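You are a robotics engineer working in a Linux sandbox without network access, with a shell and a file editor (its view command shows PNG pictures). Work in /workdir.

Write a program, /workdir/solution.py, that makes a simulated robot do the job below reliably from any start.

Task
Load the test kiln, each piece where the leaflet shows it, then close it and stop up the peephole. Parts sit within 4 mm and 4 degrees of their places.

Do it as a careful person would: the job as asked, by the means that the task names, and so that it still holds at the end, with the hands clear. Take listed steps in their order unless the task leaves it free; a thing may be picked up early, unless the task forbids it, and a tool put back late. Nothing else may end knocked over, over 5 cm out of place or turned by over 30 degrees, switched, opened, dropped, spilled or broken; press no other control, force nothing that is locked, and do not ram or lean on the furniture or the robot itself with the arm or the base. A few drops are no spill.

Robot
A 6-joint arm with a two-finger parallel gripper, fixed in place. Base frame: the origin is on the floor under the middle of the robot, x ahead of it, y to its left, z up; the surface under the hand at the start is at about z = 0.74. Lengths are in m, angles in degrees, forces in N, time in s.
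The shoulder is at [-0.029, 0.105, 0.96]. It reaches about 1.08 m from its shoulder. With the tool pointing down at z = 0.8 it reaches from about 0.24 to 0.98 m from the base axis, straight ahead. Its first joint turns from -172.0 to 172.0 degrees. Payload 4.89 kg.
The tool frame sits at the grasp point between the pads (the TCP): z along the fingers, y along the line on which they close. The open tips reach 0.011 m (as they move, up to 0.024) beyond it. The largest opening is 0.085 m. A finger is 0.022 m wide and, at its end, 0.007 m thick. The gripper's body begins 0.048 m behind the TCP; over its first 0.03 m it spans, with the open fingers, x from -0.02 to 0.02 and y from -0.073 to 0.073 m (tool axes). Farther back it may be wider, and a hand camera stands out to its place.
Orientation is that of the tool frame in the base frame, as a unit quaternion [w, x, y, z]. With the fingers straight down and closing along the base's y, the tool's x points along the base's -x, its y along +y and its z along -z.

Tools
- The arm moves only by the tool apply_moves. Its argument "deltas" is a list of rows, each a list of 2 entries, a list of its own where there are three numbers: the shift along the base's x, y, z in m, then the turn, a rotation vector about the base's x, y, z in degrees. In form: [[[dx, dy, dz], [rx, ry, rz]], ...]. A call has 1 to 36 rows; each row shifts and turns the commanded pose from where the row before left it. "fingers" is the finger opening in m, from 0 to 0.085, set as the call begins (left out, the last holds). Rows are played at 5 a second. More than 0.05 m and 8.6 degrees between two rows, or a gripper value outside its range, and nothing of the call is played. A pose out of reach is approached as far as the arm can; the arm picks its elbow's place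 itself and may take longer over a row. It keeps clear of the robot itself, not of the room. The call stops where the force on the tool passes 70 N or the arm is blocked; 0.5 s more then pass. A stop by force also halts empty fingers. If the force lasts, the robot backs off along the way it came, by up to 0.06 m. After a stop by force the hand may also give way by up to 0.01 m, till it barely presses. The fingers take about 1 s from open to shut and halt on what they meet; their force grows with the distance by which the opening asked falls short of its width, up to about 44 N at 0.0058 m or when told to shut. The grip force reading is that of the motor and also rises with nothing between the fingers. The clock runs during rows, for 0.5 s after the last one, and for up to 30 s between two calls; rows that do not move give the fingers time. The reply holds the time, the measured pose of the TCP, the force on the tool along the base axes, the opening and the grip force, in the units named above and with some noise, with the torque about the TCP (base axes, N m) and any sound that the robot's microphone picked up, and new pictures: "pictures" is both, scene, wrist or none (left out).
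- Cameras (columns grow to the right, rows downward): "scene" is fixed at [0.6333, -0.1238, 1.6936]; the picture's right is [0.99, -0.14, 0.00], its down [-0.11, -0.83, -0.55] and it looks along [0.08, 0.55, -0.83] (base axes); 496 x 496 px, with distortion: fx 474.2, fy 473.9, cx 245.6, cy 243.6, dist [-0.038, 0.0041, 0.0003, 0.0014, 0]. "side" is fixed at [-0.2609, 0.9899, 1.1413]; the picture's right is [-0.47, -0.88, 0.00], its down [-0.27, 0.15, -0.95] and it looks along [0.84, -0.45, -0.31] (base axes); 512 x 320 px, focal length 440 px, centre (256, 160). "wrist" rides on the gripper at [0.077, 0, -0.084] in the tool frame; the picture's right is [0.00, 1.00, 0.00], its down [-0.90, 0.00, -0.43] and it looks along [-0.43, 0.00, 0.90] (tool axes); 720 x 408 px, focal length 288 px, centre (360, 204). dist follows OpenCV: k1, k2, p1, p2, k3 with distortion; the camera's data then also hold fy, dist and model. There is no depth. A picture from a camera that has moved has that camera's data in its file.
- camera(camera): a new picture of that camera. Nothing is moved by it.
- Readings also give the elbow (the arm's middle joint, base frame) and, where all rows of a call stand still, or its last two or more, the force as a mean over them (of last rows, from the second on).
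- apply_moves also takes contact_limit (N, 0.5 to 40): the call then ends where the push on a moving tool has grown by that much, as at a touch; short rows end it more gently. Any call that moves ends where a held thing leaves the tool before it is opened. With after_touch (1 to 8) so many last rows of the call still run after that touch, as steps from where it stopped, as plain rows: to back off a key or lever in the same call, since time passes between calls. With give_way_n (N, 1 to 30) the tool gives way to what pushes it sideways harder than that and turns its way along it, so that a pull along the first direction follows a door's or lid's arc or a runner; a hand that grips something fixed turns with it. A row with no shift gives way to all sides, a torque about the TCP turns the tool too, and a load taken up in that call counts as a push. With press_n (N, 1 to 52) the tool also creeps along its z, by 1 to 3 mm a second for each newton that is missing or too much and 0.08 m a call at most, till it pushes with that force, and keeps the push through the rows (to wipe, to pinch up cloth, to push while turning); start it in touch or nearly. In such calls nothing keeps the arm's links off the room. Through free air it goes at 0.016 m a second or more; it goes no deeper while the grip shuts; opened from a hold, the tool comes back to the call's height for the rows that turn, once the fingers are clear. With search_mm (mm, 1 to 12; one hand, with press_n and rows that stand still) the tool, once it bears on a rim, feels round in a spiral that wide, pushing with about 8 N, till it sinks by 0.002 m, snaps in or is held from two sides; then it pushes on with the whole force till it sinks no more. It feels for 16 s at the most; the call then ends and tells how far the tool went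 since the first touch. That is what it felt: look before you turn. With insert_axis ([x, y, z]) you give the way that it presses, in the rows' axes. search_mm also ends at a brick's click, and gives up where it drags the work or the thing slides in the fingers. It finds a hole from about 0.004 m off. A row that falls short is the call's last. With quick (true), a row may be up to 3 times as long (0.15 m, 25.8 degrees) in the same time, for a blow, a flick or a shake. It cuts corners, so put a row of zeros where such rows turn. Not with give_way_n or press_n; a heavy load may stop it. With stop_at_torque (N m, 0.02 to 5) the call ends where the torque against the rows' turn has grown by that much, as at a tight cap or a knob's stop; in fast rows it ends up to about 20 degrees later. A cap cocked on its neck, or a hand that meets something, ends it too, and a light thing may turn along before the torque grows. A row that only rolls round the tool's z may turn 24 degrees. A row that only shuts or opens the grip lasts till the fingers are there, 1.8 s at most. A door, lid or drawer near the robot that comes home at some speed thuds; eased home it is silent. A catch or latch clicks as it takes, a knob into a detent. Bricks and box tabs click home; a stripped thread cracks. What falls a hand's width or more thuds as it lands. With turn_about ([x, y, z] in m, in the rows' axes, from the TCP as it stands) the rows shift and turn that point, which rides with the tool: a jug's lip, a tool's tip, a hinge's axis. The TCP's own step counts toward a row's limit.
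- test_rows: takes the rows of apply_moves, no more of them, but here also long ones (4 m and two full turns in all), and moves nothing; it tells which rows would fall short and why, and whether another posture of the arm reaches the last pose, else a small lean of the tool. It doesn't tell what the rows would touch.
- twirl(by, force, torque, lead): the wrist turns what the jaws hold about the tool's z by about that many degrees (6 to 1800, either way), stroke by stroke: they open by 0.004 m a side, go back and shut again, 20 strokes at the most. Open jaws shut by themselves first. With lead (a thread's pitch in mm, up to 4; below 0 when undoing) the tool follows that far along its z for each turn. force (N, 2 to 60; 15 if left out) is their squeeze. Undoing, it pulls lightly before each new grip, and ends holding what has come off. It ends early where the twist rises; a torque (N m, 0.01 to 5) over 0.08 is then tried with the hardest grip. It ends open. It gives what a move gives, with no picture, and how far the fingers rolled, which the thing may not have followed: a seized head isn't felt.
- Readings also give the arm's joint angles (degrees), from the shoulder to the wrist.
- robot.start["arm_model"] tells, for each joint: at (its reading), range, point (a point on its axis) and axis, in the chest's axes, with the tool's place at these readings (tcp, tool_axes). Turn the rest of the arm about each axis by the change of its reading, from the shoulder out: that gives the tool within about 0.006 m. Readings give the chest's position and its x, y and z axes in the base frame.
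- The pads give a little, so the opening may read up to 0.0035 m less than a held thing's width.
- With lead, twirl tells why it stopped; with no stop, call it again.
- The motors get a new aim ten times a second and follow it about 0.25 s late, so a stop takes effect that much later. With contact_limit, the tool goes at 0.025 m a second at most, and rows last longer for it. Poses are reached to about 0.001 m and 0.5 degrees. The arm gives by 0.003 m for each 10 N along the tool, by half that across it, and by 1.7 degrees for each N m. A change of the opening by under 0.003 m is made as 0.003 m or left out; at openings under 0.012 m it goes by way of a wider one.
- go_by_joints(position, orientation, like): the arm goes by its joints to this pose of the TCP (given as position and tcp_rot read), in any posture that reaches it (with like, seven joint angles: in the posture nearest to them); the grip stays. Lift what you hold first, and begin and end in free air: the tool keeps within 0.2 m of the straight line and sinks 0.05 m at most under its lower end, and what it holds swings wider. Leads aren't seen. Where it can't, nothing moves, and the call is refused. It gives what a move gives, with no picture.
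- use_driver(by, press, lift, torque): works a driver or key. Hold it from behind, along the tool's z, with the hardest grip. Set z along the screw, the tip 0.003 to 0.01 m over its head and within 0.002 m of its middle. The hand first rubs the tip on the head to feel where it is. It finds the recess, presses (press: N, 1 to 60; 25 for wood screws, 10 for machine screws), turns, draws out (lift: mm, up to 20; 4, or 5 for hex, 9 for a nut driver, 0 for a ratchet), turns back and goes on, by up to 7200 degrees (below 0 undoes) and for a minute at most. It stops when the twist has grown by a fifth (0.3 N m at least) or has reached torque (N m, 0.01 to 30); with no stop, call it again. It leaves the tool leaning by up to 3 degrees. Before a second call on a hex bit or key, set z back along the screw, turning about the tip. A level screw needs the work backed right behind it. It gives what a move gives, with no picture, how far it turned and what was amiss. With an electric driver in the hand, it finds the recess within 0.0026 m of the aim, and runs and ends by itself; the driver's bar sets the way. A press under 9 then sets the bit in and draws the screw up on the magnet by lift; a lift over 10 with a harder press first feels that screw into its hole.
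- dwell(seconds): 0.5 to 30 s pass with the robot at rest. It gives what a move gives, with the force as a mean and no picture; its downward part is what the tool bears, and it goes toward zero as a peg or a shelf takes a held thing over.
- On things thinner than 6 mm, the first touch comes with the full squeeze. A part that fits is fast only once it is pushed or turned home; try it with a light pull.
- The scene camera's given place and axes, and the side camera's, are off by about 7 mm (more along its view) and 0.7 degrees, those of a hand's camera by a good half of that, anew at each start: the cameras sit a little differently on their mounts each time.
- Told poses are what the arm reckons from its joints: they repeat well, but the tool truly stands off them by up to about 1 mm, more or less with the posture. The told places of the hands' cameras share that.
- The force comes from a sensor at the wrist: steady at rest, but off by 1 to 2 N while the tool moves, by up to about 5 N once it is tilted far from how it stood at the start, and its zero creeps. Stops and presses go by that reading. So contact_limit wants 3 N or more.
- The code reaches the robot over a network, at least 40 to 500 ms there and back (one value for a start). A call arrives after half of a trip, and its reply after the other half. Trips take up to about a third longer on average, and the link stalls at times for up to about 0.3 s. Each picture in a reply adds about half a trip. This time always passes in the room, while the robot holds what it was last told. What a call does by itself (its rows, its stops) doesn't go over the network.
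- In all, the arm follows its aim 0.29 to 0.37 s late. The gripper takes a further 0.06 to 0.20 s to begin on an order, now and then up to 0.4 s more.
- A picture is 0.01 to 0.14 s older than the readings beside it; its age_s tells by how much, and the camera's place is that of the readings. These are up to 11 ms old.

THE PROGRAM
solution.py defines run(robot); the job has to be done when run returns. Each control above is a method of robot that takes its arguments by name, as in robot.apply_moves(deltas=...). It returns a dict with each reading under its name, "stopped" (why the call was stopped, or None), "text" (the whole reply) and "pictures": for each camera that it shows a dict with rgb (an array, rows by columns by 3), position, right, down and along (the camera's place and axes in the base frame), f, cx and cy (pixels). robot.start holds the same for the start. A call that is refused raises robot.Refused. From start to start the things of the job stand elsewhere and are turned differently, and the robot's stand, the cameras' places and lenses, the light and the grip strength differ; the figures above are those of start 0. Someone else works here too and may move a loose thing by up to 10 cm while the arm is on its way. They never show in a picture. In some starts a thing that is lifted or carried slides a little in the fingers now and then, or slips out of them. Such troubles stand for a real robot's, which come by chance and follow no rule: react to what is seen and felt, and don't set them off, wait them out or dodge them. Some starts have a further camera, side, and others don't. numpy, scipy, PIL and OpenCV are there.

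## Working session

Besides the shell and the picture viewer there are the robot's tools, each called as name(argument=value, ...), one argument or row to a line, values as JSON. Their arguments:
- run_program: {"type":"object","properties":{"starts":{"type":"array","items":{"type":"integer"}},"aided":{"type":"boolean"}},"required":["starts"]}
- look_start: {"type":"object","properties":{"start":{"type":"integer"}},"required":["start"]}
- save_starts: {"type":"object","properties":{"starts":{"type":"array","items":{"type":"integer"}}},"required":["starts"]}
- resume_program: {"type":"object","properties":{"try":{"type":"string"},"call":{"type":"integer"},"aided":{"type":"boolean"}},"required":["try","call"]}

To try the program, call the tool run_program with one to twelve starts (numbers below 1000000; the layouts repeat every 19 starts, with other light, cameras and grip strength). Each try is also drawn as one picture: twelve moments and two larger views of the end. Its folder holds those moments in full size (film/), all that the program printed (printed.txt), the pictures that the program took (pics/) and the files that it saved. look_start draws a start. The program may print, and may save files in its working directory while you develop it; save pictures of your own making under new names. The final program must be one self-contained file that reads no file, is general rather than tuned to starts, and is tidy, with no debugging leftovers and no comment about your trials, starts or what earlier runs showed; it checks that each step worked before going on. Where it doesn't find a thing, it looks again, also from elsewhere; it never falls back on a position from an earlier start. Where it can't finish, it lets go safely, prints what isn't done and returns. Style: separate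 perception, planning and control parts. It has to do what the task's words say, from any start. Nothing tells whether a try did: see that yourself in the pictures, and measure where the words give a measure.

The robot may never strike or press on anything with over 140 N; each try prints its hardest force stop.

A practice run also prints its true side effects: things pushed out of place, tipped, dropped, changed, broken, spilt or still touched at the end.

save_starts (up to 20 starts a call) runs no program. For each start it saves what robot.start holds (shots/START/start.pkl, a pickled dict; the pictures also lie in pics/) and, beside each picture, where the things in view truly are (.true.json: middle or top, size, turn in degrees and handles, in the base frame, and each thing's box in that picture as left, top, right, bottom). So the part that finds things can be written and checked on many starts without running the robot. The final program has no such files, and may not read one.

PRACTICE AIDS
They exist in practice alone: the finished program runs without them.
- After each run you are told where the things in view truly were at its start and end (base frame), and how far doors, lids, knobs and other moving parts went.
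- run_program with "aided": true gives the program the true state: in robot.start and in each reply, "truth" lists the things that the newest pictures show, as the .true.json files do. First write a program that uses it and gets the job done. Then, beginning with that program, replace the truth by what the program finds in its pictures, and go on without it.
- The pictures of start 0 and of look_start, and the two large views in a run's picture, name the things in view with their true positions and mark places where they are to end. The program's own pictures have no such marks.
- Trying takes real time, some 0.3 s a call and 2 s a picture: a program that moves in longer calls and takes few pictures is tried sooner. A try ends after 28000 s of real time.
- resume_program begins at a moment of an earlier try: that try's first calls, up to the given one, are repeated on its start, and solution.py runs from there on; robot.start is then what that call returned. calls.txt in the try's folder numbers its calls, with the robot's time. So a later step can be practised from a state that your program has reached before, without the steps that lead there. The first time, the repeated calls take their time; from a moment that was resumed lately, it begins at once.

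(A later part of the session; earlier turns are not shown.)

```bash
cd /workdir && ls && ls dev | head -100 && wc -l src/*.py
```

```text
dev
pics
runs
shots
solution.py
src
start0
view
bad1.pkl
bad2.pkl
base.py
build.sh
cal.pkl
col.pkl
collect.py
ed.py
end.py
ex1.py
ex2.py
ex3.py
ex4.py
ex5.py
ex6.py
force.py
he14.pkl
hook.py
lib.py
m1.pkl
m1.py
m2.py
m3.py
mc.py
measure.py
mkexp.py
r1.py
r2.py
r3.py
sabotage.py
show.py
slips.py
solution_016.py
solution_027.py
solution_029.py
solution_031.py
src_v1
src_v2
sum.sh
t1.py
t10.py
t11.py
t12.py
t13.py
t14.py
t15.py
t16.py
t17.py
t18.py
t19.py
t2.py
t20.py
t21.py
t22.py
t23.py
t24.py
t25.py
t3.py
t30.py
t31.py
t32.py
t33.py
t34.py
t35.py
t36.py
t37.py
t38.py
t39.py
t4.py
t40.py
t41.py
t42.py
t43.py
t44.py
t45.py
t5.py
t50.py
t51.py
t52.py
t53.py
t54.py
t55.py
t6.py
t7.py
t8.py
t9.py
trk.py
  172 src/a_geometry.py
  207 src/b_catalogue.py
  526 src/c_view.py
  171 src/d_scene.py
   93 src/e_arm.py
  279 src/f_plan.py
  133 src/g_control.py
  348 src/h_job.py
 1929 total
```

```bash
cd /workdir && cat src/d_scene.py
```

```text
LIKELY, CLEARLY_BETTER = 0.5, 0.12


def likeliest(things, views, others):
    """The thing that the views bear out best, with its likeness; a later one has to be clearly better."""
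    best, best_score = None, -1.0
    for thing in things:
        score = likeness(thing, views, others)
        if score > best_score + CLEARLY_BETTER:
            best, best_score = thing, score
    return best, best_score


class Scene:
    """What is believed to stand where. `lost` has the last known poses of pieces that have gone.

    `worktop` is the part of the table in use, as two corners, and `ends` its ends; both in the kiln's frame.
    """

    def __init__(self, kiln):
        self.kiln, self.worktop, self.ends = kiln, None, (-1.0, 1.0)
        self.cards, self.pieces, self.lost = [], [], []

    @property
    def things(self):
        return [self.kiln, *self.cards, *self.pieces]

    @property
    def level(self):
        return self.kiln.pose[2, 3]

    @property
    def missing(self):
        """The shapes that are not accounted for, the large ones first."""
        wanted = Counter(step.shape for step in STEPS) - Counter(piece.shape for piece in self.pieces)
        return sorted(wanted.elements(), key=lambda shape: -shape.radius)

    def without(self, piece):
        scene = copy.copy(self)
        scene.pieces = [other for other in self.pieces if other is not piece]
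        return scene

    def replace(self, piece, seen):
        """Believe a piece to be as it was seen or, with None, to be lost."""
        self.pieces = self.without(piece).pieces
        if seen:
            self.pieces.append(seen)
        else:
            self.lost.append(piece)

    def target(self, step):
        """Where a step's piece belongs; the lid and the bung go by the wall section as it sits."""
        wall = step.shape in (LID, BUNG) and self.placed(WALL_STEP)
        return (wall.pose @ inverse(WALL_STEP.place) if wall else self.kiln.pose) @ step.place

    def placed(self, step):
        """The piece that sits in a step's place, or None."""
        target = self.target(step)
        return next((piece for piece in self.pieces
                     if piece.shape is step.shape and (offset(piece, target) < step.slack).all()), None)

    def open_steps(self):
        return [step for step in STEPS if not self.placed(step)]

    def next_step(self):
        return next(iter(self.open_steps()), None)

    def piece_for(self, step):
        """The nearest piece that would do for a step and has no place yet, or None."""
        taken = [self.placed(other) for other in STEPS]
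        free = [piece for piece in self.pieces if piece.shape is step.shape and piece not in taken]
        return min(free, key=lambda piece: offset(piece, self.target(step))[0], default=None)

    def take_stock(self, views):
        """The first look round: the pieces, the cards, the part of the table in use, and its ends."""
        self.find_missing(views)
        for shape in (LEAFLET, PLAN_CARD):
            found = find(shape, views, next(self.areas(shape)), self.things)
            self.cards += [card for score, card in found[:1] if score > 0.8 * LIKELY]
        corners = apply(inverse(self.kiln.pose), np.vstack([thing.corners for thing in (self.kiln, *self.pieces)]))
        self.worktop = corners[:, :2].min(axis=0), corners[:, :2].max(axis=0)
        self.ends = table_ends(self.kiln, self.worktop, views)

    def areas(self, shape):
        """Where a shape may stand, as (frame, half width, half depth): the table, then on other things."""
        yield self.kiln.pose, 0.75, 0.5
        levels = {FLOOR * MM} | {step.place[2, 3] for step in STEPS if step.shape is shape}
        for level in sorted(levels):
            yield shift(level * Z) @ self.kiln.pose, 0.14, 0.14
        for piece in self.pieces:
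            deck = DECKS.get(piece.shape)
            if deck:
                yield (standing_at(*piece.middle[:2], piece.bottom + deck * MM, 0),
                       piece.shape.radius, piece.shape.radius)

    def find_missing(self, views):
        for shape in self.missing:
            best, best_score = None, LIKELY
            for area in self.areas(shape):
                for score, thing in find(shape, views, area, self.things)[:1]:
                    if score > 0.4 * LIKELY:
                        perched = refine(thing, views, self.things, PERCHED, reaches=(8, 6, 4, 3, 2, 1.5))
                        thing, score = likeliest([thing, perched], views, self.things)
                    if score > best_score and not overlaps(thing, self.things):
                        best, best_score = thing, score
                if best_score > LIKELY + CLEARLY_BETTER:
                    break
            note('found', shape.name, round(best_score, 2), best and apply(inverse(self.kiln.pose), best.middle).round(3), best and round(angle_between(best.pose[:3, 2], Z)), thing=best)
            self.pieces += [best] if best else []

    def squared(self, piece):
        """The piece as it would rest on the nearest level that can bear it."""
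        levels = [frame[2, 3] for frame, _, _ in self.without(piece).areas(piece.shape)]
        return piece.resting(min(levels, key=lambda z: abs(z - piece.bottom)))

    def doubts(self, piece, views, covered):
        """Whether views that show a piece speak against its believed pose; for a covered one, plainly so."""
        least, slack = (0.7 * LIKELY, (5 * MM, 5)) if covered else (LIKELY, (1.5 * MM, 1.5))
        others = self.without(piece).things
        views = [view for view in views if Outline(piece, view, others, most=100).share > 0.25]
        seen, score = likeliest([piece, settle(piece, views, others)], views, others) if views else (piece, 1)
        note('doubt?', piece.shape.name, len(views), round(score, 2), offset(seen, piece.pose).round(4), thing=seen)
        return score < least or (offset(seen, piece.pose) > slack).any()

    def sight(self, piece, views, least=LIKELY):
        """Measure a piece anew near its believed pose; gives it as it is seen, or None."""
        others = self.without(piece).things
        square = self.squared(piece)
        near = [settle(square, views, others, extent) for extent in (8 * MM, 20 * MM)]
        fits = [max(near, key=lambda fit: likeness(fit, views, others)), square]
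        if not is_near(square.pose, piece.pose, MM, 1):
            fits.append(settle(piece, views, others))
        if len(views) > 1:
            fits += [refine(fit, views, others, PERCHED) for fit in fits]
        seen, score = likeliest(fits, views, others)
        note('sight', piece.shape.name, round(score, 2), offset(seen, piece.pose).round(4), *(['fit%d' % fits.index(seen)] if seen is not fits[0] else []), thing=seen)
        seen = seen if score > least else None
        self.replace(piece, seen)
        return seen


class Hold:
    """A piece in the fingers, posed in the tool frame and followed there by the hand's camera."""

    def __init__(self, thing, width):
        self.thing, self.width = thing, width
        self.seen = None

    def watch(self, view, others):
        """Follow any slide since the last picture, and give the piece's likeness.

        The first picture only tells how the piece looks in the fingers.
        """
        before = (self.seen or self.thing).moved(view.tool)
        guesses = [before]
        if self.seen:
            twisted = search(before, view, 0, 15, others, plane=view.tool)
            guesses += [search(guess, view, 14 * MM, 15, others, plane=view.tool @ turn(90 * X))
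                        for guess in (before, twisted)]
            guesses.append(refine(before, [view], others, ASKEW, view.tool, reaches=(30, 20, 12, 8, 6, 4, 3)))
        fits = [refine(guess, [view], others, IN_FINGERS, view.tool) for guess in guesses]
        best, score = likeliest([before, *fits] if self.seen else fits, [view], others)
        seen = best.moved(inverse(view.tool))
        note('hold', seen.shape.name, round(likeness(before, [view], others), 2), round(score, 2), *(() if best is before else (((seen.middle - (self.seen or self.thing).middle) / MM).round(1), turn_between((self.seen or self.thing).pose, seen.pose).round(1), 'SLID' if self.seen else '')), thing=best)
        if self.seen is None:
            self.seen = seen
        elif score > 0.5 * LIKELY:
            self.thing, self.seen = self.thing.moved(seen.pose @ inverse(self.seen.pose)), seen
        return score
```

```bash
cd /workdir && cat src/a_geometry.py src/b_catalogue.py
```

```text
"""Load the test kiln as its leaflet shows, close it and stop up the peephole.

The file has five parts: geometry, the catalogue of things, perception, planning and control.
Poses are 4 x 4 matrices in the robot's base frame; lengths are in m and angles in degrees.
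"""
import contextlib
import copy
import functools
import itertools
from collections import Counter, namedtuple

import cv2
import numpy as np
from scipy.spatial import ConvexHull
from scipy.spatial.transform import Rotation

# ======================================================================================
# Geometry
# ======================================================================================

MM = 0.001
X, Y, Z = np.eye(3)


def shift(vector):
    """The pose that only shifts."""
    pose = np.eye(4)
    pose[:3, 3] = vector
    return pose


def turn(vector, about=(0.0, 0.0, 0.0)):
    """The pose that turns by a rotation vector about a point."""
    pose = np.eye(4)
    pose[:3, :3] = cv2.Rodrigues(np.radians(np.asarray(vector, float)))[0]
    pose[:3, 3] = about - pose[:3, :3] @ about
    return pose


def standing_at(x, y, z, yaw):
    return shift((x, y, z)) @ turn(yaw * Z)


def inverse(pose):
    result = np.eye(4)
    result[:3, :3] = pose[:3, :3].T
    result[:3, 3] = -pose[:3, :3].T @ pose[:3, 3]
    return result


def apply(pose, points):
    return np.asarray(points) @ pose[:3, :3].T + pose[:3, 3]


def turn_between(start, end):
    """The rotation vector, in base axes, that takes one orientation to another."""
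    return Rotation.from_matrix(end[:3, :3] @ start[:3, :3].T).as_rotvec(degrees=True)


def is_near(first, second, distance, angle):
    return length(first[:3, 3] - second[:3, 3]) < distance and length(turn_between(first, second)) < angle


def blend(start, end, share):
    """The pose part way along the straight move from start to end."""
    pose = turn(turn_between(start, end) * share, start[:3, 3]) @ start
    return shift((end[:3, 3] - start[:3, 3]) * share) @ pose


def length(vector):
    return float(np.linalg.norm(vector))


def unit(vectors):
    return vectors / (np.linalg.norm(vectors, axis=-1, keepdims=True) + 1e-12)


def bearing(vector):
    return float(np.degrees(np.arctan2(vector[1], vector[0])))


def angle_between(first, second):
    return float(np.degrees(np.arccos(np.clip(unit(first) @ unit(second), -1, 1))))


def wrap(angle, period=360):
    """The angle nearest to zero that differs from this one by whole periods."""
    return (angle + period / 2) % period - period / 2


def level_grid(half_x, half_y, cell, z=0.0):
    """Points on a level, in rows along x."""
    x, y = (np.arange(-round(half / cell), round(half / cell) + 1) * cell for half in (half_x, half_y))
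    return np.stack(np.broadcast_arrays(x, y[:, None], z), axis=-1)


def box(x, y, z, top=None):
    """Corners of a box from three (low, high) spans in mm; `top` narrows its upper face."""
    faces = ((x, y, z[0]), (*(top or (x, y)), z[1]))
    return MM * np.array([(a, b, c) for xs, ys, c in faces for a in xs for b in ys], float)


def span(size, middle=0.0):
    return middle - size / 2, middle + size / 2


def lathe(profile, sides=36):
    """Corners of a round body about z from (radius, height) pairs in mm."""
    angles = np.arange(sides) * 2 * np.pi / sides
    return MM * np.vstack([np.c_[r * np.cos(angles), r * np.sin(angles), np.full(sides, z)]
                           for r, z in profile])


def circle(radius, x, y, z):
    return lathe([(radius, z)]) + MM * np.array([x, y, 0])


def rectangle(x, y, z):
    return box(x, y, (z, z))[[0, 1, 3, 2]]


def along_segment(start, end, spacing):
    count = max(1, round(length(end - start) / spacing))
    return start + np.outer((np.arange(count) + 0.5) / count, end - start)


class Solid:
    """A convex body."""

    def __init__(self, corners):
        self.corners = corners
        self.low, self.high = corners.min(axis=0), corners.max(axis=0)
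        self.hull = ConvexHull(corners)
        self.planes = np.unique(self.hull.equations.round(6), axis=0)

    def distance(self, points):
        """About how far points lie outside (negative: inside)."""
        return (points @ self.planes[:, :3].T + self.planes[:, 3]).max(axis=-1)

    def hides(self, points, eye, margin):
        """Which sight lines from points to the eye pass through the body, grown by margin."""
        outside = points @ self.planes[:, :3].T + self.planes[:, 3] - margin
        rate = (eye - points) @ self.planes[:, :3].T
        cross = -outside / np.where(np.abs(rate) < 1e-12, 1e-12, rate)
        enter = np.where(rate < 0, cross, 0).max(axis=1, initial=0)
        leave = np.where(rate >= 0, cross, 1).min(axis=1, initial=1)
        return enter < leave

    def edges(self):
        """Each edge as its two ends and the normals of the two faces that meet there."""
        normals = self.hull.equations[:, :3]
        for face, neighbours in enumerate(self.hull.neighbors):
            for corner, other in enumerate(neighbours):
                if other > face and normals[face] @ normals[other] < 0.99999:
                    ends = self.corners[np.delete(self.hull.simplices[face], corner)]
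                    yield ends[0], ends[1], normals[face], normals[other]

    def surface(self, spacing):
        """Points spread over the surface, corners and edges included, with their normals."""
        points, normals = [], []
        for triangle, plane in zip(self.corners[self.hull.simplices], self.hull.equations):
            sides = np.linalg.norm(triangle - np.roll(triangle, 1, axis=0), axis=1)
            count = int(np.ceil(2 * sides.max() / spacing))
            mix = np.array([(i, j, count - i - j) for i in range(count + 1)
                            for j in range(count + 1 - i)]) / count
            points.append(mix @ triangle)
            normals.append(np.tile(plane[:3], (len(mix), 1)))
        points, normals = np.vstack(points), np.vstack(normals)
        keep = np.unique(np.floor(points / spacing + 0.25), axis=0, return_index=True)[1]
        return points[keep], normals[keep]


# ======================================================================================
# Catalogue: the shapes of the things and of the hand, and what the leaflet asks for
# ======================================================================================

TABLE_Z = 0.74
BODY_EDGE, PAINT_EDGE, PEN_LINE, ROUND_LIP = range(4)  # a round lip shows only where it hides the inside


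# Hue, its tolerance and the span of saturation, with the table's grey taken as neutral.
HUES = {"pink": (349, 14, 0.18, 0.58), "red": (7, 13, 0.3, 1), "orange": (14, 8, 0.35, 1),
        "brown": (25, 8, 0.35, 1), "yellow": (49, 13, 0.38, 1), "green": (115, 35, 0.15, 1),
        "blue": (216, 22, 0.2, 1), "purple": (274, 26, 0.15, 1)}


class Shape:
    """A kind of thing, standing on z = 0 of its own frame.

    It is known by its `tinted` solids, which have the `colour`; their section at `level` (mm) is
    sought at the `yaws`. `markings` are (closed outline, face normal, kind of edge), `bulk` is a
    coarse stand-in for all solids, `symmetry` the least turn about z that changes nothing (0: round).
    """

    def __init__(self, name, colour, level, tinted, plain=(), markings=(), bulk=(), symmetry=360,
                 yaws=None, spacing=3):
        self.name, self.colour, self.level, self.symmetry = name, colour, level * MM, symmetry
        self.yaws = yaws or range(0, symmetry or 1, 10)
        self.tinted = [Solid(corners) for corners in tinted]
        self.solids = self.tinted + [Solid(corners) for corners in plain]
        self.bulk = [Solid(corners) for corners in bulk] or self.solids
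        self.corners = np.vstack([solid.corners for solid in self.bulk])
        self.height = self.corners[:, 2].max()
        self.middle = (self.corners.min(axis=0) + self.corners.max(axis=0)) / 2
        self.radius = np.linalg.norm(self.corners[:, :2], axis=1).max()
        self.edges = self._sample_edges(markings, spacing * MM)
        self.skin = self._sample_skin(2 * spacing * MM)
        shells = [solid.surface(3 * spacing * MM)[0] for solid in self.bulk]
        self.shell = np.vstack(shells)
        self.core = np.vstack([shell + share * (shell.mean(axis=0) - shell)
                               for shell in shells for share in (0.3, 0.7)])

    def _exposed(self, points, solid):
        others = [other.distance(points) for other in self.solids if other is not solid]
        return np.min(others, axis=0) > 0.3 * MM if others else np.ones(len(points), bool)

    def _sample_edges(self, markings, spacing):
        """Rows of point, direction, the two face normals and the kind of edge."""
        def rows(start, end, first, second, kind):
            return [(*point, *unit(end - start), *first, *second, kind)
                    for point in along_segment(start, end, spacing)]

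        found = []
        for solid in self.solids:
            own = np.array([row for edge in solid.edges() for row in rows(*edge, BODY_EDGE)])
            found.append(own[self._exposed(own[:, :3], solid)])
        for outline, normal, kind in markings:
            for start, end in zip(outline, np.roll(outline, -1, axis=0)):
                second = np.cross(normal, unit(end - start)) if kind == ROUND_LIP else normal
                found.append(np.array(rows(start, end, normal, second, kind)))
        return np.vstack(found)

    def _sample_skin(self, spacing):
        """Rows of point and normal, well inside the faces that show the colour."""
        found = []
        for solid in self.tinted:
            points, normals = solid.surface(spacing)
            points += 0.1 * (solid.corners.mean(axis=0) - points) * (1 - np.abs(normals))
            found.append(np.c_[points, normals][self._exposed(points, solid)])
        skin = np.vstack(found)
        return skin[skin[:, 5] > 0.3] if self.colour in ("pale", "buff") else skin


def pot(name, colour, profile, mouth, lip=PAINT_EDGE):
    radius, height = max(r for r, _ in profile), profile[-1][1]
    return Shape(name, colour, height / 2, [lathe(profile)],
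                 markings=[(circle(mouth, 0, 0, height), Z, lip)],
                 bulk=[lathe([(radius, 0), (radius, height)], 16)], symmetry=0)


def peg(profile, x, z, sides=36):
    """A round body along y from (radius, y) pairs in mm."""
    return lathe(profile, sides)[:, [0, 2, 1]] + MM * np.array([x, 0, z])


def tent(name, width):
    """A folded card that stands with its ridge along x."""
    def prism(*outline):
        return MM * np.array([(x, y, z) for x in span(width) for y, z in outline])

    return Shape(name, "pale", 1, [prism((-140, 0), (-90, 0), (-90, 94.6))],
                 [prism((-90, 0), (-90, 94.6), (0, 265), (140, 0))], yaws=range(-40, 41, 4), spacing=10)


LEDGE, FLOOR = 35, 43
DISH_PROFILE = [(14, 0), (17.5, 3), (20, 7), (21.6, 13), (22.3, 22), (21.8, 22.5)]
PEEPHOLE_RIMS = [(peg([(8, -95)], 36, 74), -Y, PAINT_EDGE), (peg([(8, -73)], 36, 74), Y, PAINT_EDGE)]
FRONT_ARROW = MM * np.array([0, -106, 2])

KILN = Shape(
    "kiln base", "pale", LEDGE - 1, [box(span(190), span(190), (21, LEDGE))],
    [box(span(196), span(196), (0, 21)),
     np.vstack([box(span(144), span(144), (LEDGE, 39)), rectangle(span(136), span(136), FLOOR)])],
    [(circle(16.4, x, 0, FLOOR + 0.4), Z, PEN_LINE) for x in (-31, 31)]
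    + [(rectangle(span(120.7), span(17.7, y), FLOOR + 0.4), Z, PEN_LINE) for y in (-50, 50)],
    symmetry=180, spacing=4)
PINK_DISH = pot("pink dish", "pink", DISH_PROFILE, 19)
YELLOW_DISH = pot("yellow dish", "yellow", DISH_PROFILE, 19)
CUP = pot("blue cup", "blue", [(16, 0), (18.7, 3), (20.3, 8), (20.3, 37.5), (19.8, 38)], 17)
VASE = pot("green vase", "green",
           [(14, 0), (17.5, 4), (20, 10), (21, 18), (19.8, 28), (17, 36), (14.4, 41.2), (13.2, 42)], 11)
BOWL = pot("purple bowl", "purple",
           [(14, 0), (17.5, 4), (20.5, 10), (22.3, 18), (23.1, 27.5), (22.4, 28.2)], 20.5, ROUND_LIP)
PROP = Shape("prop", "brown", 30, [box(span(120), span(18), (0, 38))], symmetry=180)
SHELF = Shape("shelf", "buff", 7, [box(span(52), span(124), (0, 8))],
              markings=[(circle(21, 0, y, 8.4), Z, PAINT_EDGE) for y in (-33, 33)], symmetry=180)
CONE_PACK = Shape(
    "cone pack", "red", 15,
    [box(span(8, x), span(8), (12, 36), (span(2.5, x), span(2.5))) for x in (-13, 0, 13)],
    [box(span(41.6), span(17.8), (0, 12))],
    bulk=[box(span(42), span(18), (0, 12)), box(span(34), span(8), (12, 36), (span(29), span(3)))],
    symmetry=180, spacing=1.5)
WALL = Shape(
    "wall section", "pale", 109,
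    [box(span(190), span(22, y), (0, 110)) for y in (-84, 84)]
    + [box(span(22, x), span(146), (0, 110)) for x in (-84, 84)],
    [box(span(30, x), span(24), (82, 97)) for x in (-110, 110)], PEEPHOLE_RIMS,
    yaws=range(0, 90, 6), spacing=4)
LID = Shape(
    "lid", "black", 45, [lathe([(15.7, 35), (15.7, 50), (14.5, 52)])],
    [box(span(190), span(190), (7, 25)), lathe([(10.4, 25), (10.4, 35)])],
    bulk=[box(span(190), span(190), (7, 25)), box(span(142), span(142), (0, 7)),
          lathe([(16, 25), (16, 52)], 16)], symmetry=90, yaws=[0])
BUNG = Shape(
    "bung", "orange", 14,
    [box(span(23.6), (-24.8, -0.5), (0, 23.6)), peg([(7, -0.5), (7, 22), (5, 25)], 0, 12)],
    bulk=[box(span(24), (-25, -0.5), (0, 24)), peg([(7, -0.5), (7, 25)], 0, 12, 8)], spacing=1.5)
PEG_MIDDLE = MM * np.array([0, 11, 12])
LEAFLET, PLAN_CARD = tent("leaflet", 420), tent("loading plan", 200)
ON_SIDE, ON_END = turn(90 * X), turn(90 * Y)
FALLS = {PROP: [ON_SIDE, ON_END], CONE_PACK: [ON_SIDE, inverse(ON_SIDE)]}  # how they may come to rest
DECKS = {PROP: 38, SHELF: 8.7, WALL: 110, LID: 25}  # the heights (mm) at which they can bear a piece


class Step:
    """A step of the leaflet: a piece and its place (mm) in the kiln's frame.

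    That frame has x to the right and y to the back, away from the red arrow. A piece that goes
    in snugly has an `engagement` (mm); one that `covers` others shuts them off from the hand.
    `slack` is the distance (mm) and the turn that are let pass, as the camera measures them.
    """

    def __init__(self, shape, place, engagement=0, covers=False, slack=(2, 2)):
        self.shape, self.place = shape, shift(MM * np.array(place))
        self.engagement, self.covers = engagement * MM, covers
        self.slack = np.array(slack) * (MM, 1)


PROP_TOP, SHELF_TOP, LID_SEAT = FLOOR + 38, FLOOR + 46.7, LEDGE + 103
WALL_STEP = Step(WALL, (0, 0, LEDGE), engagement=8, covers=True)
STEPS = [Step(PINK_DISH, (-31, 0, FLOOR)), Step(YELLOW_DISH, (31, 0, FLOOR)),
         Step(PROP, (0, 50.5, FLOOR)), Step(PROP, (0, -50.5, FLOOR)),
         Step(SHELF, (-35, 0, PROP_TOP), covers=True), Step(SHELF, (35, 0, PROP_TOP)),
         Step(VASE, (35, 33, SHELF_TOP)), Step(CUP, (-35, 33, SHELF_TOP)),
         Step(CONE_PACK, (35, -33, SHELF_TOP)), Step(BOWL, (-35, -33, SHELF_TOP)),
         WALL_STEP, Step(LID, (0, 0, LID_SEAT), covers=True, slack=(2.4, 2)),
         Step(BUNG, (36, -95, LEDGE + 62), engagement=25, slack=(3.2, 5))]

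WIDEST_OPENING = 0.085
CAMERA_AT = np.array([0.077, 0.0, -0.084])
CAMERA_ALONG = unit(np.array([-0.43, 0.0, 0.903]))
FOREARM = np.vstack([Solid(part).surface(20 * MM)[0] for part in (
    lathe([(40, -250), (40, 0)], 12), peg([(15, -57), (30, -47), (40, -25), (40, 175)], 0, 0, 12))])


def finger_reach(opening):
    """How far the fingertips stand beyond the TCP; they swing forward as they close."""
    return 0.92 * np.sqrt(0.0572 ** 2 - (opening / 2 - 0.0049) ** 2) - 0.0286


@functools.cache
def fingers(opening_mm):
    """The solids of both fingers and their linkage, in the tool frame."""
    inner, tip = opening_mm / 2, finger_reach(opening_mm * MM) / MM

    def slab(half_width, outline):
        return MM * np.array([(x, y, z) for x in (-half_width, half_width) for y, z in outline])

    parts = [slab(11, [(inner, tip), (inner + 7.5, tip), (inner + 7.5, tip - 38), (inner, tip - 38)]),
             slab(8, [(inner + 7, tip - 1), (inner + 15, tip - 16), (inner + 16, tip - 38),
                      (inner + 7, tip - 38)]),
             slab(14, [(inner + 1, tip - 38), (inner + 17, tip - 34), (inner + 33, tip - 47),
                       (inner + 33, tip - 57), (inner + 1, tip - 52)]),
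             slab(20, [(inner + 1, tip - 46), (inner + 31, tip - 52), (inner / 2 + 52, -76),
                       (36, -92), (6, -80)])]
    return [Solid(part * (1, side, 1)) for part in parts for side in (1, -1)]


@functools.cache
def hand_points(opening_mm):
    """Points all over the hand, its camera and the wrist, in the tool frame."""
    camera = apply(shift(CAMERA_AT) @ turn(-25.5 * Y), box(span(34), span(50), (-32, 4)))
    body = [lathe([(39, -190), (39, -90), (32, -62)], 12), lathe([(60, -300), (60, -190)], 12),
            box((0, 80), span(30), (-135, -110)), box((-61, -30), span(50), (-130, -80)), camera]
    return np.vstack([solid.surface(6 * MM if i < 4 else 10 * MM)[0]
                      for i, solid in enumerate(fingers(opening_mm))]
                     + [Solid(part).surface(14 * MM)[0] for part in body])
```

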